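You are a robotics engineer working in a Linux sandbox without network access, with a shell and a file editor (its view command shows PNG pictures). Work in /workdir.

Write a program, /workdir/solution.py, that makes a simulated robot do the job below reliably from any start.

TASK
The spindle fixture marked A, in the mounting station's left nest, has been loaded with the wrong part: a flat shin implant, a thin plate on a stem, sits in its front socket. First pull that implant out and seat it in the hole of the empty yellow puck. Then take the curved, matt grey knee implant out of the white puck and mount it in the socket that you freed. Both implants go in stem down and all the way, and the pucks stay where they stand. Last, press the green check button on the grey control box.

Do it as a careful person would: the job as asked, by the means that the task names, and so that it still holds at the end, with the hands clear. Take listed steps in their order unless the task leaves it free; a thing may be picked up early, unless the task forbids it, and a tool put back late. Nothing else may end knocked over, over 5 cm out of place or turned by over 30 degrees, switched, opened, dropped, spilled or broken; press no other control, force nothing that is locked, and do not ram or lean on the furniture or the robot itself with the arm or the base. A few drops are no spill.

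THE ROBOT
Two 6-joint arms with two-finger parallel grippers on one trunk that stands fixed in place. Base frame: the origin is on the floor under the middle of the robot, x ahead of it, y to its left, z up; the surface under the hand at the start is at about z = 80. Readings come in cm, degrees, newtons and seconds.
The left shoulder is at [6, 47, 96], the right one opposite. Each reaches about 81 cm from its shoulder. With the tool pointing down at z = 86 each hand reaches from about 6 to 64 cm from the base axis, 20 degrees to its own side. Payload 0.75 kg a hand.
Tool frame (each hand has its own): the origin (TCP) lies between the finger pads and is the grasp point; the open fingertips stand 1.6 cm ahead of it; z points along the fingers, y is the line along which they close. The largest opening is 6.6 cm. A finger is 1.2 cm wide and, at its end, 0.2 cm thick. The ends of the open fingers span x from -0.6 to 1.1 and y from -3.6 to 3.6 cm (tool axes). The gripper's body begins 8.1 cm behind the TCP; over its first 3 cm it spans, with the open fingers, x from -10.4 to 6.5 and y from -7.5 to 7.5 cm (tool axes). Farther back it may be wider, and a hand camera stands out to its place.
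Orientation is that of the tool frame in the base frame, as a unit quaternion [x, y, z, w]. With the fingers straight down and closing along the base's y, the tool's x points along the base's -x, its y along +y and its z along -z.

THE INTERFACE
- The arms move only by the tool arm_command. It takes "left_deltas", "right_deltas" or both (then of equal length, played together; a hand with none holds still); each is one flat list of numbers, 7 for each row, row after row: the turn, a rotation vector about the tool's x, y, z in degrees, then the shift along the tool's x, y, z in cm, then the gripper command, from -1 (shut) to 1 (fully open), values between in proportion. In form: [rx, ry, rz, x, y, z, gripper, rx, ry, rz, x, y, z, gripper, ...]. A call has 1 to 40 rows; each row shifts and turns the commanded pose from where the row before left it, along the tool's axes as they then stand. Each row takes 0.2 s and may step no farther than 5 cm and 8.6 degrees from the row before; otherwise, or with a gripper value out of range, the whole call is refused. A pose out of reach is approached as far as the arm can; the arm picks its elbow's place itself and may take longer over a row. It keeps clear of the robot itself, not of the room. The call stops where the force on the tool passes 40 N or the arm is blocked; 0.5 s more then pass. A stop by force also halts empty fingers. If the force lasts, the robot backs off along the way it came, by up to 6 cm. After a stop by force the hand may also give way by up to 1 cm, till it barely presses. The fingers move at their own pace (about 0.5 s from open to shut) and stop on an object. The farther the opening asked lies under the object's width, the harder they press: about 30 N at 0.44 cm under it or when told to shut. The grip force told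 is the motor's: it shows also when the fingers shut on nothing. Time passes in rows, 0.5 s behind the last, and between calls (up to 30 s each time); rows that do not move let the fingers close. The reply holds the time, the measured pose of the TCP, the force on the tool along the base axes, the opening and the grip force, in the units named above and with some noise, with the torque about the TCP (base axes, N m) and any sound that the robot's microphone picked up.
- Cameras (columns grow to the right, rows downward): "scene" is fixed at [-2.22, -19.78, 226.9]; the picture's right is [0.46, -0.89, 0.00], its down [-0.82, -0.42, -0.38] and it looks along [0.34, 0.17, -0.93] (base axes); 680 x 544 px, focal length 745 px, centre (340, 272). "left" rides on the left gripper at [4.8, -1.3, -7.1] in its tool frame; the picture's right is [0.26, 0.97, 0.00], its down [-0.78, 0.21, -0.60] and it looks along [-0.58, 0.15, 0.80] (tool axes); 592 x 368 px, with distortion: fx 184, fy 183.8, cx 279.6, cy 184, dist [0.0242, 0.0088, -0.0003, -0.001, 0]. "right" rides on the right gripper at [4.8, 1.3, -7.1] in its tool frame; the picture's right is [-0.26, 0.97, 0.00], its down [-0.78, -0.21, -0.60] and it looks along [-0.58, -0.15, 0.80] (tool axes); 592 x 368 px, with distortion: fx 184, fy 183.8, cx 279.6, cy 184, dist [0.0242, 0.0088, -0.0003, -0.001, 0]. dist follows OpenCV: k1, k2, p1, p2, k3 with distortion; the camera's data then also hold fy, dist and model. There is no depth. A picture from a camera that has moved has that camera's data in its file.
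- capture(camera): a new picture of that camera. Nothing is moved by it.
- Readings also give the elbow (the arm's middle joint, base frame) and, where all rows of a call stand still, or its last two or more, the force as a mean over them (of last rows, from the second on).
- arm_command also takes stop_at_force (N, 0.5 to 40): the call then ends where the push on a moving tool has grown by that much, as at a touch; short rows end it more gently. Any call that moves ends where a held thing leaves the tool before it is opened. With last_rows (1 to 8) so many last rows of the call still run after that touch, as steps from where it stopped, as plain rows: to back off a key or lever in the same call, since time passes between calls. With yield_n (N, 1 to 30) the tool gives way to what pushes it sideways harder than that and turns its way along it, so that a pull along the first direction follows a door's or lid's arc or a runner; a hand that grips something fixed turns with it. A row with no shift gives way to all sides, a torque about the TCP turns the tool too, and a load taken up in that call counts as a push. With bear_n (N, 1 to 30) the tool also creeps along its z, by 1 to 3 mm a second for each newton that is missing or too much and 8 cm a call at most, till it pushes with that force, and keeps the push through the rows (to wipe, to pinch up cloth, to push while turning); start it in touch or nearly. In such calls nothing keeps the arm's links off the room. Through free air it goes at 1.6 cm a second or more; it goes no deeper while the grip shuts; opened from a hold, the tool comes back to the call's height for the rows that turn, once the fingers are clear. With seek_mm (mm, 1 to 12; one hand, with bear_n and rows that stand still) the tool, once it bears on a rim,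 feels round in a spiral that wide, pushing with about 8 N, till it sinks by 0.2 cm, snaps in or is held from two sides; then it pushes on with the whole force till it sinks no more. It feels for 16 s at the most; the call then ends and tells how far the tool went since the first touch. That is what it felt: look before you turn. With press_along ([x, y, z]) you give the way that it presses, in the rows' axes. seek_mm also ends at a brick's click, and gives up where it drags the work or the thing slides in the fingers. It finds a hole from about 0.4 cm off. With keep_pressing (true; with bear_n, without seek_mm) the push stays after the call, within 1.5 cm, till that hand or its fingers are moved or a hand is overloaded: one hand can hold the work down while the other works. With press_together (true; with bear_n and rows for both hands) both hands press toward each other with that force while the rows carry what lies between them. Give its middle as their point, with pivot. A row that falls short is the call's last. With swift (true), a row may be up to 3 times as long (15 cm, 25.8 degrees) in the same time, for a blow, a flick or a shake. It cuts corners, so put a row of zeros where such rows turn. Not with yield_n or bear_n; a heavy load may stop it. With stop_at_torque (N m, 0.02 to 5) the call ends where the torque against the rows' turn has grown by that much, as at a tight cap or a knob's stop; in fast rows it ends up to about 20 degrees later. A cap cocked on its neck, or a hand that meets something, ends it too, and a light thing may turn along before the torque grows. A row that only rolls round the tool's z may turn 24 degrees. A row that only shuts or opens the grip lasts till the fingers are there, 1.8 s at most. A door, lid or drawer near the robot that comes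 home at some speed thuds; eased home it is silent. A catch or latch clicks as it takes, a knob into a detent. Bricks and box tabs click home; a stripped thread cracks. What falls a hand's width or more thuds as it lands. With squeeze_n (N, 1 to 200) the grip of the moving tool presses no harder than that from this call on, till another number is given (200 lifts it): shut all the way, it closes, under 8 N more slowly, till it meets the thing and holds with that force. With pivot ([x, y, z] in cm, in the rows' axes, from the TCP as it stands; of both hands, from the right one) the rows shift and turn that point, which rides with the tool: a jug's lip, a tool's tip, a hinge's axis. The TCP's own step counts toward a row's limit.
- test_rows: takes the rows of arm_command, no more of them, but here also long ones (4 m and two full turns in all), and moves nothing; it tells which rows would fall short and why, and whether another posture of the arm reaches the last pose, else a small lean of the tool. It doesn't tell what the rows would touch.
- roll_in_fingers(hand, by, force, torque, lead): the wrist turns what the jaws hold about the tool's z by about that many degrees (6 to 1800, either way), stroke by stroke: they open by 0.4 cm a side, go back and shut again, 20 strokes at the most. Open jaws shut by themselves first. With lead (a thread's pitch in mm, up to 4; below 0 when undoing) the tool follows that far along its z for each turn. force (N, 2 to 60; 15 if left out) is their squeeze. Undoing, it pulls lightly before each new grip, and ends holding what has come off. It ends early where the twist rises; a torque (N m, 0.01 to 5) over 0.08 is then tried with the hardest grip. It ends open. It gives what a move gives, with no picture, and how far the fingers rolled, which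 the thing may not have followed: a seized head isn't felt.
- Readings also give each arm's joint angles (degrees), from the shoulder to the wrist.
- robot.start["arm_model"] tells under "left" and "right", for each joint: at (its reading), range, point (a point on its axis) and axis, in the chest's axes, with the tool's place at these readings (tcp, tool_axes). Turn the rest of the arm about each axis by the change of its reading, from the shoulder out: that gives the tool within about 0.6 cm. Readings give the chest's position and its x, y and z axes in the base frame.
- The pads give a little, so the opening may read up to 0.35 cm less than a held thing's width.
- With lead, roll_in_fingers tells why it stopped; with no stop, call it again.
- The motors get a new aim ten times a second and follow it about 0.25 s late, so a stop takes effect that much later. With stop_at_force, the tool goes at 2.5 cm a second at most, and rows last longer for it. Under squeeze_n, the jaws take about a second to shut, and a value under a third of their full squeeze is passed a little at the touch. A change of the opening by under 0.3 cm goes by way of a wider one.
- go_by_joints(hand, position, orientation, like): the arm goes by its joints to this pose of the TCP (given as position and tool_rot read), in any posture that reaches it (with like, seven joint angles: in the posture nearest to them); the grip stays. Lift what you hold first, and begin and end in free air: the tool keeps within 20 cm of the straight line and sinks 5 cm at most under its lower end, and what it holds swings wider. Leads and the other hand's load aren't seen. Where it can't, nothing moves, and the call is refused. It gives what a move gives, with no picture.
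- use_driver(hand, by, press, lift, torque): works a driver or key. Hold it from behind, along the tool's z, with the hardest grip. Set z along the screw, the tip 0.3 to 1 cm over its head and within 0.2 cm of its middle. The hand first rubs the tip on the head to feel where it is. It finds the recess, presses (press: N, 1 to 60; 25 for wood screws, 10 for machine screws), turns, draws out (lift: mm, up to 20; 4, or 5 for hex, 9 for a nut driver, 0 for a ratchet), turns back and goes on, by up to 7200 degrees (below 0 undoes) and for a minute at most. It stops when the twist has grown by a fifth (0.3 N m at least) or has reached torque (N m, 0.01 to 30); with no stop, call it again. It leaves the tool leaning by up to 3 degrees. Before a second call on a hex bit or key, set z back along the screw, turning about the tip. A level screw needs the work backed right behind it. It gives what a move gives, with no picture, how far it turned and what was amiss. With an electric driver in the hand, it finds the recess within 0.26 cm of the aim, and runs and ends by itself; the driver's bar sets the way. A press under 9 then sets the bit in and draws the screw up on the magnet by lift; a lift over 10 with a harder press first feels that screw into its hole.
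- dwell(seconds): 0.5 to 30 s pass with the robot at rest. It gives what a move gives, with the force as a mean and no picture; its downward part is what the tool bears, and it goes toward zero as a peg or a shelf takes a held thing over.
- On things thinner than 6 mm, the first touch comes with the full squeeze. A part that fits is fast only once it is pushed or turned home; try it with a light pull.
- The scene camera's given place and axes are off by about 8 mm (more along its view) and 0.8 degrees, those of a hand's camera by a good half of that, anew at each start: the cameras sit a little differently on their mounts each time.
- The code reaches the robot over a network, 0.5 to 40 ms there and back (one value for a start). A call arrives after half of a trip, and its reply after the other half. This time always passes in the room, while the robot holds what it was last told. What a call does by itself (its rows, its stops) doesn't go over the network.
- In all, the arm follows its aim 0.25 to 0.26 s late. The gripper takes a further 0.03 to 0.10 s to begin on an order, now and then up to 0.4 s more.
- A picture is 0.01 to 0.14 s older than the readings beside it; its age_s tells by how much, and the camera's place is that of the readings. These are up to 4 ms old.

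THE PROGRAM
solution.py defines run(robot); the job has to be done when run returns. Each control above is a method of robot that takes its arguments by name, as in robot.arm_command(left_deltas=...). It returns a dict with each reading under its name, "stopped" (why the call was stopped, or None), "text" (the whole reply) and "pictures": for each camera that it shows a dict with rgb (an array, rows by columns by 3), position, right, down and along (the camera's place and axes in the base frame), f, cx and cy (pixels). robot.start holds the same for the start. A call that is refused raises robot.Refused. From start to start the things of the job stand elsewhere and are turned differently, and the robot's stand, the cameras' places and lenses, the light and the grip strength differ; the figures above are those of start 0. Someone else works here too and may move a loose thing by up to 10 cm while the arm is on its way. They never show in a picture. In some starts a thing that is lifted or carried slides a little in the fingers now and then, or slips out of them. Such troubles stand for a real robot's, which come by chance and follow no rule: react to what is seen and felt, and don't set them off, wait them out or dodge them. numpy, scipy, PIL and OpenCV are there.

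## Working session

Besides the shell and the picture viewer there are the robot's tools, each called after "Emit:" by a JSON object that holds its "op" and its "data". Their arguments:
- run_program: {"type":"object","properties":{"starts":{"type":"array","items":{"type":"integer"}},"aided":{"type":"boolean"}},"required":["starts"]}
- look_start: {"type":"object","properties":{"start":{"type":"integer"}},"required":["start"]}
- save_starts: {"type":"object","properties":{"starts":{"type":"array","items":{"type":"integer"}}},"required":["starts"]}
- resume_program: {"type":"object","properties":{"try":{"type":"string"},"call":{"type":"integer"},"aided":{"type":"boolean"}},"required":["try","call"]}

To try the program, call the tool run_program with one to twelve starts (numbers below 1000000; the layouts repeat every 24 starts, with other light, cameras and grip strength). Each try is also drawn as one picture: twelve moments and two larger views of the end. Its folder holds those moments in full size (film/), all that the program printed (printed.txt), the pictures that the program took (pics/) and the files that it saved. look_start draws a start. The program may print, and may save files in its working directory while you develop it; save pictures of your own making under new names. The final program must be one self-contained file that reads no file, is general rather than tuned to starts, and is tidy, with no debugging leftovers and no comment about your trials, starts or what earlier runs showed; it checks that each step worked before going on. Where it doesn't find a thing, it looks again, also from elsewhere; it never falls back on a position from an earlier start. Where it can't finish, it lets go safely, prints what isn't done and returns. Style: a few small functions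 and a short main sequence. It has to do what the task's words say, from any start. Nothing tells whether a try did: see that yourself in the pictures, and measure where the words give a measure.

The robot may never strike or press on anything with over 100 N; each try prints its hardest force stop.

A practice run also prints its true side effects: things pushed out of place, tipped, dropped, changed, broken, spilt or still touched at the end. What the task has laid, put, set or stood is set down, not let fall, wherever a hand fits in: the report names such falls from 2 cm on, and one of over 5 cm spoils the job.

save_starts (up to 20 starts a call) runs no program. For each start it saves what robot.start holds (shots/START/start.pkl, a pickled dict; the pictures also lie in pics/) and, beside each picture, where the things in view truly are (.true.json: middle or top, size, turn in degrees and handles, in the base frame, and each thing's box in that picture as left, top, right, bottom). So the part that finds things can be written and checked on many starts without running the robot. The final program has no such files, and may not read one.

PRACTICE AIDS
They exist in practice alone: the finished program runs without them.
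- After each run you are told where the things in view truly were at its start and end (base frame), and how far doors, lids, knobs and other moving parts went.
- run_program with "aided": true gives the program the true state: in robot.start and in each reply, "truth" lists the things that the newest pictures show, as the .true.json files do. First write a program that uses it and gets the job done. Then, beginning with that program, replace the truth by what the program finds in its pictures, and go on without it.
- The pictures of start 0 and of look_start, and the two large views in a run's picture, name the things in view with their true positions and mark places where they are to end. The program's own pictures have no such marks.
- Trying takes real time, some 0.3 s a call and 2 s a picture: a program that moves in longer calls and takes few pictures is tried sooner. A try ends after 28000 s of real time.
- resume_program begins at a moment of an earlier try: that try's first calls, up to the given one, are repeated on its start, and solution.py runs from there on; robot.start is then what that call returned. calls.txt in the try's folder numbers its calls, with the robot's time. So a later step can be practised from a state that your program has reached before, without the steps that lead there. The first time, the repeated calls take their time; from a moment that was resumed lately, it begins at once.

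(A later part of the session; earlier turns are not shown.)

```bash
cd /workdir && ls && cat mk.sh && cat vis.py
```

```text
__pycache__
an1.py
an2.py
an3.py
an4.py
an5.py
an6.py
arm.py
ba.py
dbg.py
dev.py
dev.txt
devlib.py
ev1.py
ev2.py
ev3.py
exp.py
geo0.py
geo1.py
geo2.py
geo3.py
geo4.py
geo5.py
geo6.py
geo7.py
geo8.py
ik.py
mine
mk.sh
models.py
pics
rep.py
runs
shots
solution.py
start0
t1.py
t2.py
t3.py
task.py
task_exp.py
task_v17.py
task_v2.py
util.py
vis.py
zoom.py
cd /workdir && cat vis.py models.py arm.py dev.py task.py > solution.py && python -m py_compile solution.py
from functools import cached_property

import cv2
import numpy as np
from scipy.ndimage import map_coordinates
from scipy.spatial import ConvexHull
from scipy.spatial.transform import Rotation

UP = np.array([0.0, 0.0, 1.0])


def pose(position=(0, 0, 0), turn=(0, 0, 0)):
    """4 x 4 pose from a position and a rotation vector in degrees."""
    T = np.eye(4)
    T[:3, :3], T[:3, 3] = Rotation.from_rotvec(turn, degrees=True).as_matrix(), position
    return T


def inv(T):
    return np.linalg.inv(T)


def apply(T, points):
    return np.asarray(points) @ T[:3, :3].T + T[:3, 3]


def turn_of(T):
    return Rotation.from_matrix(T[:3, :3]).as_rotvec(degrees=True)


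def unit(v):
    return v / (np.linalg.norm(v, axis=-1, keepdims=True) + 1e-12)


class Part:
    """A convex solid. tone: +1 if it looks brighter than what is round it, -1 if darker, 0 if either."""

    def __init__(self, points, tone=0, weight=1.0):
        self.points, self.tone, self.weight = np.array(points, float), tone, weight
        hull = ConvexHull(self.points)
        self.planes = np.unique(hull.equations.round(6), axis=0)
        face, corner = np.nonzero(hull.neighbors > np.arange(len(hull.neighbors))[:, None])
        n1, n2 = hull.equations[face, :3], hull.equations[hull.neighbors[face, corner], :3]
        real = np.sum(n1 * n2, 1) < 0.99999
        self.n1, self.n2 = n1[real], n2[real]
        self.a, self.b = (self.points[hull.simplices[face, (corner + k) % 3]][real] for k in (1, 2))

    def outline(self, eye, spacing):
        """Rows of point, tangent, outward direction, tone and weight on its silhouette and sharp edges."""
        front1, front2 = (np.sum((eye - self.a) * n, 1) > 0 for n in (self.n1, self.n2))
        sharp = np.sum(self.n1 * self.n2, 1) < 0.5
        shown = np.nonzero((front1 != front2) | (sharp & front1))[0]
        ends = np.cumsum(np.linalg.norm(self.b - self.a, axis=1)[shown])
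        at = np.arange(spacing / 2, ends[-1], spacing)
        i = np.searchsorted(ends, at)
        e = shown[i]
        along = unit(self.b - self.a)[e]
        tone = self.tone * (front1 != front2)[e]
        return np.c_[self.b[e] - along * (ends[i] - at)[:, None], along, unit(self.n1 + self.n2)[e],
                     tone, np.full(len(e), self.weight)]

    def hides(self, points, eye):
        start = points @ self.planes[:, :3].T + self.planes[:, 3] + 0.01
        rate = self.planes[:, :3] @ eye + self.planes[:, 3] + 0.01 - start
        t = -start / np.where(rate == 0, 1e-9, rate)
        return np.where(rate < 0, t, 0).max(1) < np.where(rate >= 0, t, 1).min(1)


def outline(parts, eye, spacing):
    rows = []
    for part in (p for p in parts if p.weight):
        edge = part.outline(eye, spacing)
        for other in (p for p in parts if p is not part):
            edge = edge[~other.hides(edge[:, :3], eye)]
        rows.append(edge)
    return np.vstack(rows)


def disc(radius, z, x=0.0, y=0.0):
    a = np.linspace(0, 2 * np.pi, 48, endpoint=False)
    return np.c_[x + radius * np.cos(a), y + radius * np.sin(a), np.full(48, z)]


def cylinder(radius, z0, z1, x=0.0, y=0.0, **look):
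    return Part(np.vstack([disc(radius, z0, x, y), disc(radius, z1, x, y)]), **look)


def label(x, half_width, z0, z1, y=0.0, **look):
    return Part([[x + dx, y + dy, z] for dx in (0, 0.004) for dy in (-half_width, half_width) for z in (z0, z1)], **look)


class View:
    """A picture with its camera."""

    def __init__(self, picture):
        self.data = picture
        self.rgb = picture['rgb'].astype(np.float32)
        self.camera = np.eye(4)
        self.camera[:3] = np.transpose([picture[k] for k in ('right', 'down', 'along', 'position')])
        self.free = np.zeros(self.rgb.shape[:2], np.uint8)
        self.free[4:-4, 4:-4] = 1

    def project(self, points):
        c = (np.asarray(points) - self.camera[:3, 3]) @ self.camera[:3, :3]
        x, y = (np.clip(c[..., k] / np.maximum(c[..., 2], 0.1), -4, 4) for k in (0, 1))
        k1, k2, p1, p2, _ = self.data.get('dist', [0] * 5)
        r2 = x * x + y * y
        gain = 1 + k1 * r2 + k2 * r2 * r2
        x, y = x * gain + 2 * p1 * x * y + p2 * (r2 + 2 * x * x), y * gain + p1 * (r2 + 2 * y * y) + 2 * p2 * x * y
        return np.stack([self.data['cx'] + self.data['f'] * x, self.data['cy'] + self.data.get('fy', self.data['f']) * y], -1)

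    def rays(self, uv):
        d = self.data
        K = np.array([[d['f'], 0, d['cx']], [0, d.get('fy', d['f']), d['cy']], [0, 0, 1]])
        xy = cv2.undistortPoints(np.reshape(uv, (-1, 1, 2)).astype(float), K, np.array(d.get('dist', [0] * 5), float))[:, 0]
        return np.c_[xy, np.ones(len(xy))] @ self.camera[:3, :3].T

    def levelling_turn(self, doubt):
        """The turn of the camera, of about doubt degrees, that puts the station's straight edges along the base axes."""
        ends = cv2.createLineSegmentDetector().detect(cv2.cvtColor(self.data['rgb'], cv2.COLOR_RGB2GRAY))[0].reshape(-1, 2, 2)
        length = np.linalg.norm(ends[:, 0] - ends[:, 1], axis=1)
        keep = (length > 12) & self.is_free(ends.mean(1))
        planes = unit(np.cross(self.rays(ends[keep, 0]), self.rays(ends[keep, 1])))
        rng, best = np.random.default_rng(0), np.zeros(3)
        for spread, scale in ((doubt + 1, 1.5), (1.5, 0.8), (0.5, 0.5), (0.15, 0.5)):
            turns = best + rng.normal(size=(1500, 3)) * spread
            miss = np.degrees(np.abs(planes @ Rotation.from_rotvec(turns, degrees=True).as_matrix().transpose(0, 2, 1)).min(2))
            score = np.exp(-0.5 * (miss / scale) ** 2) @ np.minimum(length[keep], 80) - 60 * np.sum((turns / doubt) ** 2, 1)
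            best = turns[score.argmax()]
        return best

    def cover(self, parts, T, margin=3):
        """Leave out what these parts hide."""
        for part in parts:
            hull = cv2.convexHull(self.project(apply(T, part.points)).round().astype(np.int32))
            cv2.fillConvexPoly(self.free, hull, 0)
            cv2.polylines(self.free, [hull], True, 0, 2 * margin + 1)
        return self

    def copy(self):
        twin = View(self.data)
        twin.camera, twin.free = self.camera, self.free.copy()
        return twin

    def edges(self, parts, T, pixels):
        """Samples of the parts' visible edges about that many pixels apart, their places and normals in the picture."""
        eye = apply(inv(T), self.camera[:3, 3])
        middle = np.mean([p.points.mean(0) for p in parts], 0)
        edge = outline(parts, eye, pixels * np.linalg.norm(eye - middle) / self.data['f'])
        uv = self.project(apply(T, edge[:, :3]))
        along, out = (self.project(apply(T, edge[:, :3] + 0.01 * edge[:, k:k + 3])) - uv for k in (3, 6))
        normal = unit(along[:, ::-1] * [1, -1])
        return edge, uv, normal * np.where(np.sum(normal * out, 1) < 0, -1, 1)[:, None]

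    def is_free(self, uv):
        return map_coordinates(self.free, [uv[..., 1], uv[..., 0]], order=0) > 0

    @cached_property
    def edge_layers(self):
        """Its thin edges at three blurs, by the direction in which it brightens (16 layers), then regardless of sign (8)."""
        smooth = cv2.GaussianBlur(self.rgb, None, 0.7)
        gx, gy = cv2.Sobel(smooth, cv2.CV_32F, 1, 0) / 8, cv2.Sobel(smooth, cv2.CV_32F, 0, 1) / 8
        channel = np.argmax(gx ** 2 + gy ** 2, 2)[..., None]
        gx, gy = (np.take_along_axis(g, channel, 2)[..., 0] for g in (gx, gy))
        thin = cv2.Canny((gx * 50).astype(np.int16), (gy * 50).astype(np.int16), 70, 130, L2gradient=True) > 0
        strength, angle = np.minimum(np.hypot(gx, gy) / 6, 1) * thin * self.free, np.arctan2(gy, gx)
        layers = np.array([strength * np.exp(14 * (np.cos(angle - k * np.pi / 8) - 1)) for k in range(16)], np.float32)
        layers = np.concatenate([layers, layers[:8] + layers[8:]])
        return {blur: np.array([cv2.GaussianBlur(m, None, blur) for m in layers]) for blur in (3.0, 1.8, 1.0)}

    def steps(self, uv, normal, tone, reach):
        """Offset along each normal to the likeliest brightness step, and that step's height per pixel."""
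        s = np.arange(-reach - 1, reach + 1.01, 0.5)
        total = 0
        for side in (-1.5, -0.75, 0, 0.75, 1.5):
            at = (uv + side * normal[:, ::-1] * [1, -1])[:, None] + s[:, None] * normal[:, None]
            total = total + cv2.remap(self.rgb, at.astype(np.float32), None, cv2.INTER_LINEAR) / 5
        slope = (total[:, :-3] - total[:, 3:]) / 1.5
        height = np.sqrt(np.mean(slope ** 2, 2)) * (slope.sum(2) * tone[:, None] >= 0)
        s, low, mid, high = (s[2:-2][:-1] + 0.25), height[:, :-2], height[:, 1:-1], height[:, 2:]
        merit = np.minimum(mid, 12) * (1 + mid / 200) * (mid >= low) * (mid >= high) * np.exp(-0.5 * (s / (0.6 * reach)) ** 2)
        pick = np.arange(len(uv)), merit.argmax(1)
        shift = 0.25 * (high - low)[pick] / np.maximum((2 * mid - low - high)[pick], 1e-6)
        return s[pick[1]] + np.clip(shift, -0.25, 0.25), mid[pick] * (merit[pick] > 0)


def matches(view, parts, T, reach):
    edge, uv, normal = view.edges(parts, T, 2.0)
    free = view.is_free(uv)
    edge, uv, normal = edge[free], uv[free], normal[free]
    if len(edge) == 0:
        return edge, uv, normal, np.zeros(0), np.zeros(0)
    offset, height = view.steps(uv, normal, edge[:, 9], reach)
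    return edge, uv, normal, offset, np.clip((height - 1) / 4, 0, 1)


def refine(view, parts, T, spread, reaches=(6, 4, 3, 2, 2)):
    """Fit the pose to the picture's edges; spread is how far off T may be (cm and degrees, own axes).

    Returns the pose and the share of the expected edges that the picture shows."""
    x, share = np.zeros(6), 0.0
    for reach in reaches:
        now = T @ pose(x[:3], x[3:])
        edge, uv, normal, offset, trust = matches(view, parts, now, reach)
        if len(edge) < 25:
            return T, 0.0
        J = np.transpose([np.sum((view.project(apply(now @ pose(d[:3], d[3:]), edge[:, :3])) - uv) * normal, 1) / 0.01
                          for d in np.eye(6) * 0.01])
        dx, prior = np.zeros(6), np.diag(4 / np.square(spread))
        for scale in (reach, reach / 2, reach / 4, reach / 4):
            w = trust * edge[:, 10] / (1 + ((offset - J @ dx) / scale) ** 2) ** 2
            dx = np.linalg.solve(J.T @ (w[:, None] * J) + prior, J.T @ (w * offset) - prior @ x)
        x += dx
        share = np.average(trust * np.exp(-0.5 * ((offset - J @ dx) / 0.7) ** 2), weights=edge[:, 10])
    return T @ pose(x[:3], x[3:]), share


def likely_poses(view, parts, T, spread, count):
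    """Of count poses up to twice spread away from T, the few whose edges suit the picture best, with their scores."""
    rng = np.random.default_rng(0)
    edge, _, normal = view.edges(parts, T, 2.0)
    pick = rng.choice(len(edge), 200, p=edge[:, 10] / edge[:, 10].sum())
    edge, normal = edge[pick], normal[pick]
    bins = np.round(np.arctan2(normal[:, 1], normal[:, 0]) / (np.pi / 8)).astype(int) % 16
    layer = np.where(edge[:, 9] == 0, 16 + bins % 8, np.where(edge[:, 9] < 0, bins, (bins + 8) % 16))
    tries = rng.uniform(-2, 2, (count, 6)) * spread
    for blur, layers in view.edge_layers.items():
        turned = edge[:, :3] @ Rotation.from_rotvec(tries[:, 3:], degrees=True).as_matrix().transpose(0, 2, 1)
        uv = view.project(apply(T, turned + tries[:, None, :3])).round().astype(int)
        u, v = np.clip(uv[..., 0], 0, layers.shape[2] - 1), np.clip(uv[..., 1], 0, layers.shape[1] - 1)
        score = np.sum(layers[layer, v, u] * view.free[v, u], 1) / np.maximum(view.free[v, u].sum(1), 140)
        best = np.argsort(-score)[:40]
        found, places = tries[best], uv[best]
        tries = np.repeat(found, 25, 0) + rng.normal(size=(1000, 6)) * spread * 0.05 * blur * (np.arange(1000) % 25 > 0)[:, None]
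    distinct = [0]
    for i in range(40):
        if len(distinct) < 4 and np.abs(places[i] - places[distinct]).max((1, 2)).min() > 3:
            distinct.append(i)
    return [(score[best[i]], T @ pose(found[i, :3], found[i, 3:])) for i in distinct]


def search(view, parts, guesses, spread, count=1500):
    """The best fit of the parts round any of the guessed poses."""
    poses = sorted((p for T in guesses for p in likely_poses(view, parts, T, np.array(spread), count)), key=lambda p: -p[0])
    return max((refine(view, parts, T, spread) for _, T in poses[:6]), key=lambda fit: fit[1])


def coloured_spot(view, tint, places, radius):
    """In a grid of places, the middle of the disc that stands out most by this tint, and by how much it does."""
    uv = view.project(places).astype(np.float32)
    rgb = cv2.remap(view.rgb, uv, None, cv2.INTER_LINEAR)
    share = np.min(rgb @ np.transpose(tint), 2) / (rgb.mean(2) + 60) * view.is_free(uv)
    cells = radius / np.linalg.norm(places[0, 0] - places[0, 1])
    merit = cv2.GaussianBlur(share, None, 0.6 * cells) - cv2.GaussianBlur(share, None, 2 * cells)
    best = np.unravel_index(merit.argmax(), merit.shape)
    return pose(places[best]), merit[best]
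```

```bash
cd /workdir && cat models.py arm.py dev.py
```

```text
def finger(gap, side, sections, **look):
    """One finger from its cross-sections: (z, x from, x to, y from, y to), y counted from the jaw's face."""
    return Part([[x, side * (gap / 2 + y), z] for z, x0, x1, y0, y1 in sections for x in (x0, x1) for y in (y0, y1)], **look)


def fingertips(gap):
    tip, cut = (1.6, -0.12, 0.87, 0, 0.145), (-1.79, 1.81, 0.38, 2.29)
    return [part for side in (1, -1) for part in (finger(gap, side, [tip, (-3, -1.74, 1.76, 0.43, 2.24)], tone=-1),
                                                  finger(gap, side, [(-2.95, *cut), (-3.05, *cut)], weight=0))]


def whole_fingers(gap):
    return [finger(gap, side, sections) for side in (1, -1) for sections in (
        [(1.6, -0.12, 0.87, 0, 0.145), (-5.5, -2.6, 2.25, 0.6, 3.4)], [(-3.8, -2, 2, 0.4, 2.7), (-5, -2.4, 2.9, 0.5, 3.3), (-6.8, -2.4, 2.9, 0.5, 3.6)])]


def condyle(side):
    """One half of the knee implant's arch."""
    corner, cut = np.array([10.5, 19, 25.6, 29.8, 32]), [0.04, 0.11, 0.21, 0.33, 0.53]
    a = np.radians(np.r_[-corner[::-1], np.linspace(0, 180, 19), 180 + corner])
    width = 1 - np.r_[cut[::-1], np.zeros(19), cut]
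    profile = (-0.6, 2.56), (0.6, 2.67), (1.2, 2.8), (1.8, 2.84), (2.35, 2.84), (2.7, 2.8), (2.92, 2.67), (2.98, 2.46)
    return Part(np.vstack([np.c_[r * np.cos(a) - 0.03, side * y * width, 4.97 + r * np.sin(a)] for y, r in profile]))


def plate():
    rim = disc(1, 0)[:, :2]
    rim = np.sign(rim) * np.abs(rim) ** 0.88 * [2.33, 3.44]
    return Part(np.vstack([np.c_[rim, np.full(48, z)] for z in (4.7, 5.23)]))


def stem(length, **look):
    return Part(np.vstack([disc(0.46, 0.02), disc(0.58, 0.14), disc(0.58, length)]), weight=2, **look)


def moved(parts, T, **look):
    return [Part(apply(T, p.points), **{'tone': p.tone, 'weight': p.weight, **look}) for p in parts]


# Holders have their origin in the middle of the hole's mouth, implants at the stem's tip; z is up, x leads away.
DEPTH = 2.6
SEATED = pose([0, 0, -DEPTH])
PUCK = [cylinder(4.6, -4.37, -2.7), Part(np.vstack([disc(4.58, -2.7), disc(4.45, -2.56)])),
        Part(np.vstack([disc(1.585, -2.56), disc(1.585, -0.07), disc(1.52, 0)]), weight=2)]
FIXTURE = [part for x, y in ((0, 0), (8.25, 4.76), (8.25, -4.76))
           for part in (cylinder(1.23, -2.53, -0.02, x, y, weight=2), cylinder(1.235, -7, -2.53, x, y))] + [
    cylinder(1.38, -3.39, 11.95, 5.52), cylinder(7.5, -12, -5.6, 5.52, weight=0), cylinder(4.8, 24, 27, 5.52, weight=0),
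    Part(np.vstack([disc(1.6, 11.95, 5.52), disc(4, 12.67, 5.52), disc(4, 22.93, 5.52)]), tone=-1),
    label(-1.32, 0.45, -4.52, -3.31, tone=1, weight=4), label(1.19, 0.82, 19.14, 21.18, tone=1, weight=3)]
PANEL = [cylinder(1.31, -1.07, 0, weight=2), cylinder(1.31, -1.07, 0, 0, 5.5, weight=2), cylinder(2.05, 1.53, 2.72, 1, 17.8),
         cylinder(1.05, -1.07, 1.53, 1, 17.8, tone=-1), cylinder(2.94, -1.08, -1.07, 1, 17.8)]
MOUTH = [cylinder(1.0, -4, 0)]
KNEE = [condyle(1), condyle(-1), stem(5.6)]
SHIN = [plate(), stem(3.6),
        Part(np.vstack([disc(0.6, 3.3), disc(0.95, 4.7), [[0.6, 1.7, 4.7], [0.6, -1.7, 4.7]]]), weight=0)]


def heading(yaw, pitch, roll=0.0, position=(0, 0, 0)):
    """Tool pose that points along yaw and down by pitch; with no roll, its camera hangs underneath."""
    T = pose(position)
    T[:3, :3] = Rotation.from_euler('ZYX', [yaw, pitch, roll], degrees=True).as_matrix() @ [[0, 0, 1], [0, 1, 0], [-1, 0, 0]]
    return T


def difference(A, B):
    """Shift and turn from pose A to pose B, along the base axes."""
    return np.r_[B[:3, 3] - A[:3, 3], turn_of(B @ inv(A))]


class Unfinished(Exception):
    """A step cannot be done."""


WRIST = np.array([0.0, 0.0, -20.0])


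class Hand:
    """One arm and its gripper. Poses are those of the fingers where the hand's camera sees them."""

    def __init__(self, robot, side):
        self.robot, self.side, self.opening = robot, side, 1.0
        self.model, self.chest = robot.start['arm_model'][side], np.array(robot.start['chest position'])
        self.joints = [i for i, axis in enumerate(self.model['axis']) if any(axis)]
        self.limits = np.array(self.model['range'])[self.joints].T
        self.bend = self.mount = self.looked_from = np.eye(4)
        self.read(robot.start)
        self.aim = self.q.copy()
        # How far a joint's aim must lead it before friction lets it turn: backwards, forwards (degrees).
        self.lead = np.array([[-0.1, -2.1, -0.4, -0.1, -0.2, -0.1], [0.1, 0.0, 0.4, 0.1, 0.1, 0.1]])

    def read(self, reply):
        self.reply, self.gap = reply, reply[self.side + '_finger_gap']
        self.tool = pose(reply[self.side + '_position'], Rotation.from_quat(reply[self.side + '_tool_rot']).as_rotvec(degrees=True))
        self.q = self.inverse(self.tool, np.array(reply[self.side + '_joint angles'])[self.joints])[0]

    @property
    def pose(self):
        return self.tool @ self.bend

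    def forward(self, q):
        """Tool pose at these joint angles, and its Jacobian."""
        T, axes, points = pose(self.chest), [], []
        for angle, i in zip(q, self.joints):
            axis, point = np.array(self.model['axis'][i]), np.array(self.model['point'][i])
            axes.append(T[:3, :3] @ axis)
            points.append(apply(T, point))
            T = T @ pose(point, (angle - self.model['at'][i]) * unit(axis)) @ pose(-point)
        T = T @ pose(self.model['tcp'], Rotation.from_matrix(np.transpose(self.model['tool_axes'])).as_rotvec(degrees=True))
        return T, np.vstack([np.radians(np.cross(axes, T[:3, 3] - np.array(points))).T, np.transpose(axes)])

    def inverse(self, tool, q):
        """Joint angles near q for this tool pose, and whether they reach it."""
        for _ in range(25):
            T, J = self.forward(q)
            error = difference(T, tool)
            if np.abs(error).max() < 0.003:
                break
            step = np.linalg.solve(J.T @ J + 1e-4 * np.eye(6), J.T @ error)
            q = np.clip(q + step / max(1, np.abs(step).max() / 15), *self.limits)
        return q, np.abs(error).max() < 0.1

    def plan(self, goal, step, start=None):
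        """Joint angles along the straight way to the goal; None if a part of it is out of reach."""
        q = self.q if start is None else start
        begin = self.forward(q)[0]
        way = difference(begin, goal @ inv(self.bend))
        count = int(np.ceil(max(np.linalg.norm(way[:3]) / step, np.linalg.norm(way[3:]) / (2.2 * step), 1)))
        path = []
        for share in np.arange(1, count + 1) / count:
            T = pose(turn=share * way[3:]) @ begin
            T[:3, 3] = begin[:3, 3] + share * way[:3]
            q, reached = self.inverse(T, q)
            if not reached:
                return None
            path.append(q)
        return path

    def rows(self, aims):
        poses = [self.forward(q)[0] for q in [self.aim] + aims]
        steps = [inv(a) @ b for a, b in zip(poses, poses[1:])]
        return {self.side + '_deltas': [float(v) for T in steps for v in (*turn_of(T), *T[:3, 3], self.opening)]}

    def can_reach(self, *goals):
        path = []
        for goal in goals:
            leg = self.plan(goal, 3.5, path[-1] if path else None)
            if leg is None:
                return False
            path += leg
        return 'fall short' not in self.robot.test_rows(**self.rows(path[::-1][::1 + len(path) // 41][::-1]))['text']

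    def send(self, aims, **options):
        for first in range(0, len(aims), 40):
            self.read(self.robot.arm_command(**self.rows(aims[first:first + 40]), **options))
            self.aim = aims[first:first + 40][-1]
            if self.reply['stopped']:
                self.aim = self.q.copy()
                return False
        return True

    def follow(self, path, touching=False, **options):
        """Take each joint's slack up before it turns, so that the hand keeps to the path."""
        aims, q, before, lead = [], self.q, self.q, np.clip(self.aim - self.q, *self.lead)
        for following in path:
            turn = (following - q) * (np.abs(following - q) > [0.03, 0.08, 0.08, 0.1, 0.1, 0.1])
            wanted = np.where(turn == 0, lead, np.where(turn > 0, self.lead[1], self.lead[0]))
            if np.abs(wanted - lead).max() > 0.5:
                aims += [q + wanted] * (2 if abs(wanted[1] - lead[1]) > 1 else 1)
            aims.append(following + wanted)
            q, lead = following, wanted
        done = self.send(aims + aims[-1:], **options)
        CTRL.append(dict(side=self.side,before=before,want=q,aim=self.aim,q=self.q,turn=turn,lead=self.lead.copy(),touching=touching,done=done,gap=self.gap,n=len(path)))
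        if done and not touching:
            self.learn(np.sign(turn), np.abs(self.q - before) > 0.15)
        return done

    def learn(self, way, turned):
        """A joint at rest lies within its slack, and one that has just turned lies at the end of it."""
        trail = self.aim - self.q
        end = np.where(way > 0, self.lead[1], self.lead[0])
        self.lead += np.where((way != 0) & (turned | (way * (trail - end) > 0)), 0.5 * (trail - end), 0)

    def move(self, goal, step=2.0, **options):
        path = self.plan(goal, step)
        if path is None:
            raise Unfinished('a pose is out of reach')
        return self.follow(path, **options)

    def grip(self, gap, **options):
        self.opening = gap / 3.3 - 1
        self.send([self.aim] * 4, **options)

    def look(self):
        """A picture from the hand. The station's straight edges in it tell how the hand is truly turned."""
        view = View(self.robot.capture(camera=self.side)['pictures'][self.side])
        view.camera = self.pose @ self.mount @ inv(self.tool) @ view.camera
        view.cover(whole_fingers(self.gap), self.pose)
        doubt = min(1 + np.linalg.norm(difference(self.looked_from, self.tool)) / 10, 4)
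        self.straighten(view, view.levelling_turn(doubt))
        self.looked_from = self.tool
        return view

    def straighten(self, view, turn):
        """The hand and its picture lie turned by this much more, round the wrist, than was thought."""
        before = self.pose
        self.bend = self.bend @ pose(WRIST, turn @ before[:3, :3]) @ pose(-WRIST)
        view.camera = self.pose @ inv(before) @ view.camera
        return self.pose @ inv(before)

    def find_fingers(self):
        view = View(self.robot.capture(camera=self.side)['pictures'][self.side])
        T, share = search(view, fingertips(self.gap), [self.tool], [0.55, 0.55, 0.55, 0.1, 0.1, 0.1], 8000)
        self.mount = pose(-(inv(self.tool) @ T)[:3, 3])
        return share

import pickle, sys
np.set_printoptions(suppress=True, linewidth=220, precision=2)
LOG=[]; CTRL=[]; OUT=open('dev.txt','w')
def say(*a): print(*a,file=OUT,flush=True)
class Spy:
    def __init__(s,robot): s.r=robot; s.start=robot.start; s.Refused=robot.Refused; s.n=0; s.last=robot.start
    def __getattr__(s,name):
        f=getattr(s.r,name)
        def g(**kw):
            r=f(**kw); s.n+=1
            if name=='capture': LOG.append(dict(n=s.n,cam=kw['camera'],pic=r['pictures'][kw['camera']],last={k:v for k,v in s.last.items() if k not in('pictures','text','truth')},truth=r.get('truth')))
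            elif name!='test_rows':
                s.last=r
                extra=[l for l in r['text'].split('\n') if not l.startswith(('t:','left_','right_','chest','right joints','left joints','truth','stops so far'))]
                if extra or r['stopped']: say('   !!',s.n,name,extra)
            return r
        return g
def dump(): pickle.dump(LOG,open('log.pkl','wb')); pickle.dump(CTRL,open('ctrl.pkl','wb'))
def state(h,tag='',goal=None):
    r=h.reply
    say(tag,'#',h.robot.n,'t',r['t'],h.pose[:3,3].round(1),'' if goal is None else difference(goal,h.pose),'F',np.round(r[h.side+'_force']).astype(int),'gap',h.gap,'q',h.q.round().astype(int))

_look=Hand.look
def _spylook(self):
    v=_look(self); LOG[-1].update(camera=v.camera.copy(),hand=self.pose.copy(),gap=self.gap,fits=[]); return v
Hand.look=_spylook
def note(view,parts,T,share,name=''):
    say('  fit',len(LOG)-1,name,T[:3,3],turn_of(T).round(1),round(share,2))
    LOG[-1].setdefault('fits',[]).append(([(p.points,p.tone,p.weight) for p in parts],T.copy(),share,np.packbits(view.free)))
def redo(view,hand,change):
    l=LOG[-1]; l.update(camera=view.camera.copy(),hand=hand.pose.copy()); l['fits']=[(f[0],change@f[1],f[2],f[3]) for f in l['fits']]
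```

```bash
cd /workdir && cat task.py
```

```text
YELLOW, GREEN = [[1, 0, -1], [0, 1, -1]], [[-1, 1, 0], [0, 1, -1]]
NEAR, FAR = [0.35, 0.35, 0.35, 0.6, 0.6, 0.6], [1.3, 1.3, 1.3, 1.2, 1.2, 1.2]
PARK = heading(10, 45, 0, [28, -58, 112])


class Lost(Unfinished):
    """A thing is not where it was last seen."""


def grid(x0, x1, y0, y1, z, step):
    x, y = np.meshgrid(np.arange(x0, x1, step), np.arange(y0, y1, step))
    return np.dstack([x, y, np.full(x.shape, z)])


def scene_view(robot):
    view = View(robot.capture(camera='scene')['pictures']['scene'])
    eye = view.camera[:3, 3]
    view.camera = pose(eye, view.levelling_turn(1.0)) @ pose(-eye) @ view.camera
    return view


class Implant:
    def __init__(self, name, parts, grasp, width, gap):
        self.name, self.parts, self.grasp, self.width, self.gap = name, parts, grasp, width, gap
        self.pinch = grasp @ pose([0.4, 0, 1.2] if name=='shin' else [0,0,-0.4])
        self.pinched_parts = moved(parts, inv(self.pinch))
        self.held = None

    def show(self, turn, backdrop, distance):
        """Hand pose that puts the stem's tip, turned so, in front of a backdrop as its camera sees it."""
        eye = apply(inv(self.held), self.eye)
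        return pose(backdrop) @ turn @ pose(distance * unit(eye)) @ inv(self.held)

    def measure(self, hand, view, tint):
        guess = hand.pose @ inv(self.grasp) @ self.pinch
        if tint:
            shade = view.copy()
            shade.rgb = np.dstack([200 * np.min(view.rgb @ np.transpose(tint), 2) / (view.rgb.mean(2) + 30)] * 3).astype(np.float32)
            T, s0 = search(shade, moved([stem(2, tone=-1)], inv(self.pinch)), [guess], [0.7, 0.003, 0.7, 0.03, 0.03, 0.03], 4000)
            T, share = refine(view, self.pinched_parts, T, [0.2, 0.2, 0.2, 0.5, 3, 0.5], (3, 3, 2, 2))
        else:
            s0=0
            T, share = search(view, self.pinched_parts, [guess], [0.6, 0.1, 0.6, 1.5, 5, 1.5], 12000)
        say('MEASURE',difference(guess,T)@np.kron(np.eye(2),hand.pose[:3,:3]),round(s0,2),round(share,2))
        note(view,self.parts,T @ inv(self.pinch),share,self.name)
        return T @ inv(self.pinch)

    def sight(self, hand, view):
        """Its pose in this picture; it may have slid between the fingers."""
        if hand.gap < self.width / 2:
            raise Unfinished(f'the {self.name} slipped out of the fingers')
        T, share = refine(view, self.pinched_parts, hand.pose @ self.held @ self.pinch, [0.1, 0.1, 0.1, 1.5, 1.5, 1.5])
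        T = T @ inv(self.pinch)
        say('    slip',difference(hand.pose @ self.held,T),round(share,2))
        note(view,self.parts,T,share,self.name)
        return T


class Holder:
    def __init__(self, name, parts, area, tint=None, load=None):
        self.name, self.shape, self.area, self.tint, self.load = name, parts, area, tint, load
        self.pose = None

    @property
    def parts(self):
        return self.shape + (moved(self.load.parts, SEATED) if self.load else [])

    def spot(self, view):
        if self.tint:
            drop, radius = (2.1, 4.6) if self.shape is PUCK else (0, 1.3)
            self.pose = pose([0, 0, drop]) @ coloured_spot(view, self.tint, grid(*self.area, 0.25) - [0, 0, drop], radius)[0]
        else:
            self.pose, share = search(view, self.parts, [pose(p) for p in grid(*self.area, 12).reshape(-1, 3)], [3, 3, 0.3, 0.1, 0.1, 0.3], 3000)
        say('spot',self.name,self.pose[:3,3])

    def track(self, hand, spreads=(NEAR, FAR), hidden=None):
        """Look from the hand, and place it by that picture."""
        view = hand.look()
        clear = view.copy().cover(hidden.parts, hand.pose @ hidden.held) if hidden else view
        for spread in spreads:
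            T, share = search(clear, self.parts, [self.pose], spread, 3000 if spread is NEAR else 12000)
            note(clear,self.parts,T,share,self.name)
            if share > 0.6:
                break
        if share < 0.55:
            raise Lost(f'the {self.name} is not to be seen')
        turn = np.degrees(np.cross(T[:3, 2], UP)) if self.shape is PUCK else -turn_of(T)
        self.pose = hand.straighten(view, turn) @ T
        redo(view, hand, self.pose @ inv(T))
        return view


def take(hand, implant, holder, vantage):
    hand.move(holder.pose @ vantage, 3)
    holder.track(hand, [FAR[:5] + [3 if holder.shape is PUCK else 1.2]])
    hand.grip(implant.gap)
    for back, within in ((6, 1.0), (3.2, 0.25), (1.5, 0.25), (0, 0.25)):
        for _ in range(4):
            hand.move(holder.pose @ SEATED @ implant.grasp @ pose([0, 0, -back]), 1.5)
            holder.track(hand)
            goal = holder.pose @ SEATED @ implant.grasp @ pose([0, 0, -back])
            state(hand,f'approach {back}',goal)
            if np.linalg.norm(difference(hand.pose, goal)[:3]) < within:
                break
    hand.grip(0)
    view = holder.track(hand)
    state(hand,'gripped',holder.pose @ SEATED @ implant.grasp)
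    implant.held = inv(hand.pose) @ holder.pose @ SEATED
    say('held at grasp',difference(inv(implant.grasp),implant.held))
    implant.held = inv(implant.grasp)
    implant.sight(hand, view.copy().cover(MOUTH, holder.pose))
    holder.load = None
    start = hand.pose
    for up in (1.5, 3.5, 5):
        hand.move(pose([0, 0, up]) @ start, 0.6, touching=up > 4)
        view = hand.look()
        tip = implant.sight(hand, view.copy().cover(MOUTH, holder.pose))
        state(hand,'lift',pose([0, 0, up]) @ start)
    implant.eye = apply(inv(hand.pose), view.camera[:3, 3])


def observe(hand, implant, holder, spread=NEAR):
    view = holder.track(hand, (NEAR, FAR) if spread is NEAR else (FAR,), implant)
    return implant.sight(hand, view.cover(MOUTH, holder.pose))


def gauge(hand, implant, holder, yaw):
    if holder.tint:
        for spread in (FAR, NEAR):
            hand.move(implant.show(pose(turn=[0, 0, yaw]) @ pose(turn=[0, 32, 0]), apply(holder.pose, [0, 0, -2.6]), 11))
            view = holder.track(hand, (FAR,), implant)
    else:
        hand.move(implant.show(pose(turn=[0, -12, 0]), apply(holder.pose, [1.5, 0, 15.5]), 9))
        view = hand.look()
    if hand.gap < implant.width / 2:
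        raise Unfinished(f'the {implant.name} slipped out of the fingers')
    implant.held = inv(hand.pose) @ implant.measure(hand, view, holder.tint)


def put(hand, implant, holder, yaw, lead_in, depth, lean=0):
    def go(place, spread=NEAR):
        nonlocal tip
        hand.move(holder.pose @ pose(turn=[0, 0, yaw]) @ pose(place, [0, lean, 0]) @ inv(tip) @ hand.pose, 1 if place[2] > 1 else 0.5, touching=place[2] < 0)
        tip = observe(hand, implant, holder, spread)
        off = inv(holder.pose @ pose(turn=[0, 0, yaw]) @ pose(place)) @ tip
        state(hand,f'put {np.round(place,2)} off {off[:3,3]} {turn_of(off).round(1)}')
        return off[:3, 3]
    def peck(x):
        go([x, 0, 1.3])
        for _ in range(3):
            if np.linalg.norm(go([x, 0, 0.5])[:2]) < 0.13:
                break
        return go([x, 0, -0.7])[2] < 0.4
    for round_ in range(4):
        gauge(hand, implant, holder, yaw)
        tip = hand.pose @ implant.held
        go(lead_in[0], FAR)
        for place in lead_in[1:]:
            go(place)
        if any(peck(x) for x in (0, -0.1, 0.1)):
            break
        go([0, 0, 2]); go(lead_in[0])
    else:
        raise Unfinished(f'the {implant.name} does not go into the {holder.name}')
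    go([0, 0, -depth])
    hand.grip(min(implant.gap + 1.4, 6.6))
    hand.move(pose(-6 * unit(hand.pose[:3, 2] * [1, 1, 0])) @ hand.pose, 1)
    for k in range(1,2):
        if k: hand.move(holder.pose @ heading(yaw, 35, -60 * (implant.gap < 5)) @ pose([0, 0, -12]), 2)
        implant.held = inv(hand.pose) @ holder.pose @ pose([0, 0, -DEPTH], [0, 0, yaw])
        view = holder.track(hand, (FAR,), implant)
        T, share = search(view.cover(MOUTH, holder.pose), implant.parts, [holder.pose @ pose([0, 0, 0.6-DEPTH], [0, 0, yaw])], [0.04, 0.04, 0.6, 0.5, 0.5, 6])
        note(view,implant.parts,T,share,implant.name); say('SEATED?',difference(holder.pose,T))
    holder.load = implant


def press(hand, panel):
    hand.grip(0)
    def over(height):
        return panel.pose @ pose([0, 0, height]) @ heading(0, 60) @ pose([-0.4, 0, -1.6])
    hand.move(over(8) @ pose([0, 0, -3]), 3)
    panel.track(hand, (FAR,))
    for height in (4, 2, 0.8, -1.5, 3, 8):
        hand.move(over(height), 0.5 if height < 2 else 1.5, touching=height < 0)
        if height > 0: panel.track(hand)
        state(hand,f'press {height}',over(height))


def run(robot):
    robot = Spy(robot)
    try:
        right, left = Hand(robot, 'right'), Hand(robot, 'left')
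        shin = Implant('shin', SHIN, pose([-0.2, 0, 4.965]) @ heading(0, 0, -90) @ pose([-1.7, 0, -1.6]), 0.5, 2.6)
        knee = Implant('knee', KNEE, pose([0, 0, 4.97]) @ heading(0, 20) @ pose([0.2, 0, -2.0]), 6.0, 6.6)
        fixture = Holder('fixture', FIXTURE, (60, 80, -40, 5, 105.6), load=shin)
        yellow = Holder('yellow', PUCK, (24, 70, -65, 10, 84.6), YELLOW)
        white = Holder('white', PUCK, (36, 62, -40, 15, 84.6), load=knee)
        panel = Holder('panel', PANEL, (40, 80, 0, 70, 87.4), GREEN)
        view = scene_view(robot)
        for holder in (fixture, yellow, white, panel):
            holder.spot(view)
        say('fingers',right.find_fingers(),right.mount[:3,3]); right.look()
        right.move(fixture.pose @ heading(0, 30, 0, [-18, -3, 8]), 3)
        take(right, shin, fixture, heading(0, 0, -90, [-11, -1.5, 4]))
        right.move(pose([-10, 0, 1]) @ right.pose)
        for attempt in range(3):
          try:
            for yaw in sorted(range(-70, 20, 10), key=lambda yaw: abs(yaw + 32)):
                goal = yellow.pose @ pose([0, 0, -DEPTH], [0, 0, yaw]) @ pose(turn=[0, 3.5, 0]) @ inv(shin.held)
                body = apply(goal, [[x, 0, z] for x in (-10.4, -5, 0, 6.5) for z in (-8, -13, -19)])
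                clear = np.linalg.norm(body - white.pose[:3, 3], axis=1).min()
                ok = clear > 7.5 and right.can_reach(pose([0, 0, 13]) @ goal, goal, goal @ pose([0, 0, -6]))
                say('yaw',yaw,clear,ok)
                if ok:
                    break
            put(right, shin, yellow, yaw, [[0, 0, 5], [0, 0, 2.5]], 1.8, 3.5)
            break
          except Lost as e:
            say('LOST',e); right.move(pose([0,0,12])@right.pose); right.move(heading(0,10,-90,[35,-60,110])); view=scene_view(robot); yellow.spot(view); white.spot(view)
        right.move(pose([0, 0, 10]) @ right.pose)
        right.grip(6.6)
        for attempt in range(3):
          try:
            take(right, knee, white, heading(0, 45, 0, [-6, 0, 13]))
            break
          except Lost as e:
            say('LOST',e); right.move(pose([0,0,8])@right.pose); right.move(PARK); white.spot(scene_view(robot))
        right.move(pose([0, 0, 12]) @ right.pose)
        right.move(fixture.pose @ pose([-15, 0, 8]) @ inv(knee.held))
        put(right, knee, fixture, 0, [[-8, 0, 2.5], [-3, 0, 2.2], [-0.5, 0, 2]], 2.8)
        right.move(PARK, 3)
        say('left fingers',left.find_fingers(),left.mount[:3,3]); left.look()
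        press(left, panel)
    except Unfinished as e:
        print('UNFINISHED',e); say('UNFINISHED',e)
        try:
            right.look(); robot.dwell(seconds=1); right.look(); robot.capture(camera='scene')
        except Exception as e: say(e)
    finally:
        dump()
```

```bash
cd /workdir && ls runs | tail -12; ls runs/021* | head -40; cat dbg.py; cat an6.py; cat an2.py; cat rep.py
```

```text
019_start10
019_start7
019_start8
020_start8
021_start12
021_start13
021_start14
021_start15
021_start16
021_start17
021_start18
021_start19
runs/021_start12:
calls.txt
ctrl.pkl
dev.txt
film
film.png
log.pkl
pics
printed.txt
solution.py

runs/021_start13:
calls.txt
ctrl.pkl
dev.txt
film
film.png
log.pkl
pics
printed.txt
solution.py

runs/021_start14:
calls.txt
ctrl.pkl
dev.txt
film
film.png
log.pkl
pics
printed.txt
solution.py

runs/021_start15:
calls.txt
ctrl.pkl
dev.txt
film
film.png
log.pkl
from util import *
from vis import *
np.set_printoptions(suppress=True, linewidth=220, precision=2)
def tool_of(l,side='right'):
    T=np.eye(4); T[:3,:3]=Rotation.from_quat(l[side+'_tool_rot']).as_matrix(); T[:3,3]=l[side+'_position']; return T
def overlay(view,items,k=3,box=None,flip=True,gamma=0.8):
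    im=cv2.resize((255*(view.rgb/255)**gamma).astype(np.uint8),None,fx=k,fy=k,interpolation=cv2.INTER_CUBIC)
    allp=[]
    for parts,T in items:
        edge,uv,normal,off,tr=matches(view,parts,T,2)
        for p,o,t in zip(uv,off,tr):
            q=((p+0.5)*k-0.5); allp.append(q)
            cv2.circle(im,(int(round(q[0])),int(round(q[1]))),1,(0,255,0) if t*np.exp(-.5*(o/.7)**2)>.5 else (255,0,0),-1)
    if box is not None:
        allp=np.array(allp); c=(allp.min(0)+allp.max(0))/2 if len(allp) else np.array(im.shape[1::-1])/2
        im=cv2.getRectSubPix(im,box,(float(round(c[0])),float(round(c[1]))))
    return im[::-1,::-1] if flip else im
exec(open('/workdir/models.py').read())
def levelled(l,side='right',pivot=0.0,off=(0,0,0)):
    v=View(l['pic']); tool=tool_of(l['last'],side); v.cover(whole_fingers(l['last'][side+'_finger_gap']),tool@pose(off),6)
    turn=v.levelling_turn(5); c=apply(tool,[0,0,-pivot])
    B=pose(c,turn)@pose(-c); v.camera=B@v.camera; v.tool=B@tool; v.turn=turn
    return v
def relog(l):
    v=View(l['pic']); v.camera=l['camera']; v.cover(whole_fingers(l['gap']),l['hand']); return v
def upright_im(l,im):
    d=l['camera'][:3,:3].T@[0,0,-1.]; k=int(round(np.degrees(np.arctan2(d[0],d[1]))/90))
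    return np.ascontiguousarray(np.rot90(im,-k))
def sheet(run,idx,k=2.5,box=(500,500),n=4,name='a.png',centre=None,plain=False):
    L=pickle.load(open(f'/workdir/runs/{run}/log.pkl','rb')); ims=[]
    for i in idx:
        l=L[i]; v=View(l['pic']); v.camera=l.get('camera',v.camera); fits=[] if plain else l.get('fits',[])
        im=overlay(v,[],k,None,flip=False)
        for parts,T,sh,free in fits:
            v.free=np.unpackbits(free).reshape(v.free.shape)
            edge,uv,normal,off,tr=matches(v,[Part(*p) for p in parts],T,2)
            for p,o,t in zip(uv,off,tr):
                q=((p+0.5)*k-0.5); cv2.circle(im,(int(round(q[0])),int(round(q[1]))),1,(0,255,0) if t*np.exp(-.5*(o/.7)**2)>.5 else (255,0,0),-1)
        if box:
            c=v.project(apply(l['hand'],centre or [0,0,3]))*k
            im=cv2.getRectSubPix(im,box,(float(round(c[0])),float(round(c[1]))))
        if 'camera' in l: im=upright_im(l,im)
        cv2.putText(im,f'{i} '+' '.join(f'{f[2]:.2f}' for f in fits),(5,20),0,0.6,(255,255,0),2); ims.append(im)
    H,W=(max(i.shape[k] for i in ims) for k in (0,1))
    save(grid([np.pad(i,((0,H-i.shape[0]),(0,W-i.shape[1]),(0,0))) for i in ims],n),name)
from dbg import *
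import sys
def held_truth(run,show=True):
    L=pickle.load(open(f'runs/{run}/log.pkl','rb')); out={}
    for i,l in enumerate(L):
        if 'hand' not in l or not l['truth'] or not l['fits'] or l['cam']!='right': continue
        if not(0.3<l['gap']<0.8 or 5.5<l['gap']<6.3): continue
        shin=l['gap']<1; th={t['name']:t for t in l['truth']}; t=th.get('flat shin implant' if shin else 'matt knee implant')
        I=l['fits'][-1]
        if t is None: continue
        mid=apply(I[1],[-0.15,0,2.6] if shin else [0,0,3.9])
        out[i]=np.r_[i,l['last']['t'],l['gap'],t['centre'],t['yaw'],t['tilt'],(np.array(t['centre'])-mid)@l['hand'][:3,:3],(t['yaw']+90-turn_of(I[1])[2]),I[2]]
    return out
if __name__=='__main__':
    o=held_truth(sys.argv[1]); print(np.array([v for k,v in o.items() if int(sys.argv[2])<=k<=int(sys.argv[3])]))
from dbg import *
import sys
def rel(run):
    L=pickle.load(open(f'runs/{run}/log.pkl','rb')); out={}
    for i,l in enumerate(L):
        f=l.get('fits',[])
        if len(f)<2 or not l['truth']: continue
        H,I=f[-2],f[-1]
        if len(I[0])!=3 or l['gap']>6.3 or 1<l['gap']<5.5: continue
        name='flat shin implant' if l['gap']<1 else 'matt knee implant'
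        th={t['name']:t for t in l['truth']}
        hn='fixture A socket 1' if H[1][2,3]>95 else 'yellow puck socket' if l['gap']<1 else None
        if hn=='fixture A socket 1' and hn not in th: continue
        if name not in th or (hn and hn not in th): continue
        hp=np.array(th[hn]['top'])+[0,0,2.6] if hn else None
        if hp is None: continue
        mid=apply(I[1],[-0.15,0,2.6] if l['gap']<1 else [0,0,3.9])
        est=mid-H[1][:3,3]; tr=np.array(th[name]['centre'])-hp
        yaw=turn_of(I[1])[2]; R=pose(turn=[0,0,yaw])[:3,:3]
        out.setdefault((name[5:9],hn[:7]),[]).append(np.r_[i,tr[2]-(2.6 if l['gap']<1 else 3.9),(est-tr)@R,yaw-th[name]['yaw']-90,np.degrees(np.arccos(I[1][2,2])),th[name]['tilt'],H[2],I[2]])
    return out
if __name__=='__main__':
  for run in sys.argv[1:]:
    for k,v in rel(run).items():
        v=np.array(v); print(run,k,len(v),'mean',v[:,2:].mean(0),'sd',v[:,2:6].std(0))
import sys,pickle,re,glob,numpy as np
from an2 import *
for d in sorted(glob.glob(f'runs/{sys.argv[1]}_start*'),key=lambda p:int(p.split('start')[1])):
    try: txt=open(d+'/dev.txt').read(); L=pickle.load(open(d+'/log.pkl','rb'))
    except Exception as e: print(d,e); continue
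    pecks=[len(re.findall(r'^put \[[^\]]*-0\.7 *\].*gap '+g,txt,re.M)) for g in ('0','[56]')]
    print(d[5:],'pecks',pecks,[l[:110] for l in txt.split('\n') if re.search('!!|UNF|LOST|ADOPT',l) and 'click' not in l],[re.sub(' +',' ',l[8:]) for l in txt.split('\n') if 'SEATED' in l])
    for k,v in rel(d[5:]).items():
        v=np.array(v)
        if len(v)>2: print('     ',k,'bias',v[:,2:6].mean(0),'sd',v[:,2:6].std(0),'max tilt',v[:,7].max(),'shares',v[:,8:].min(0))
```

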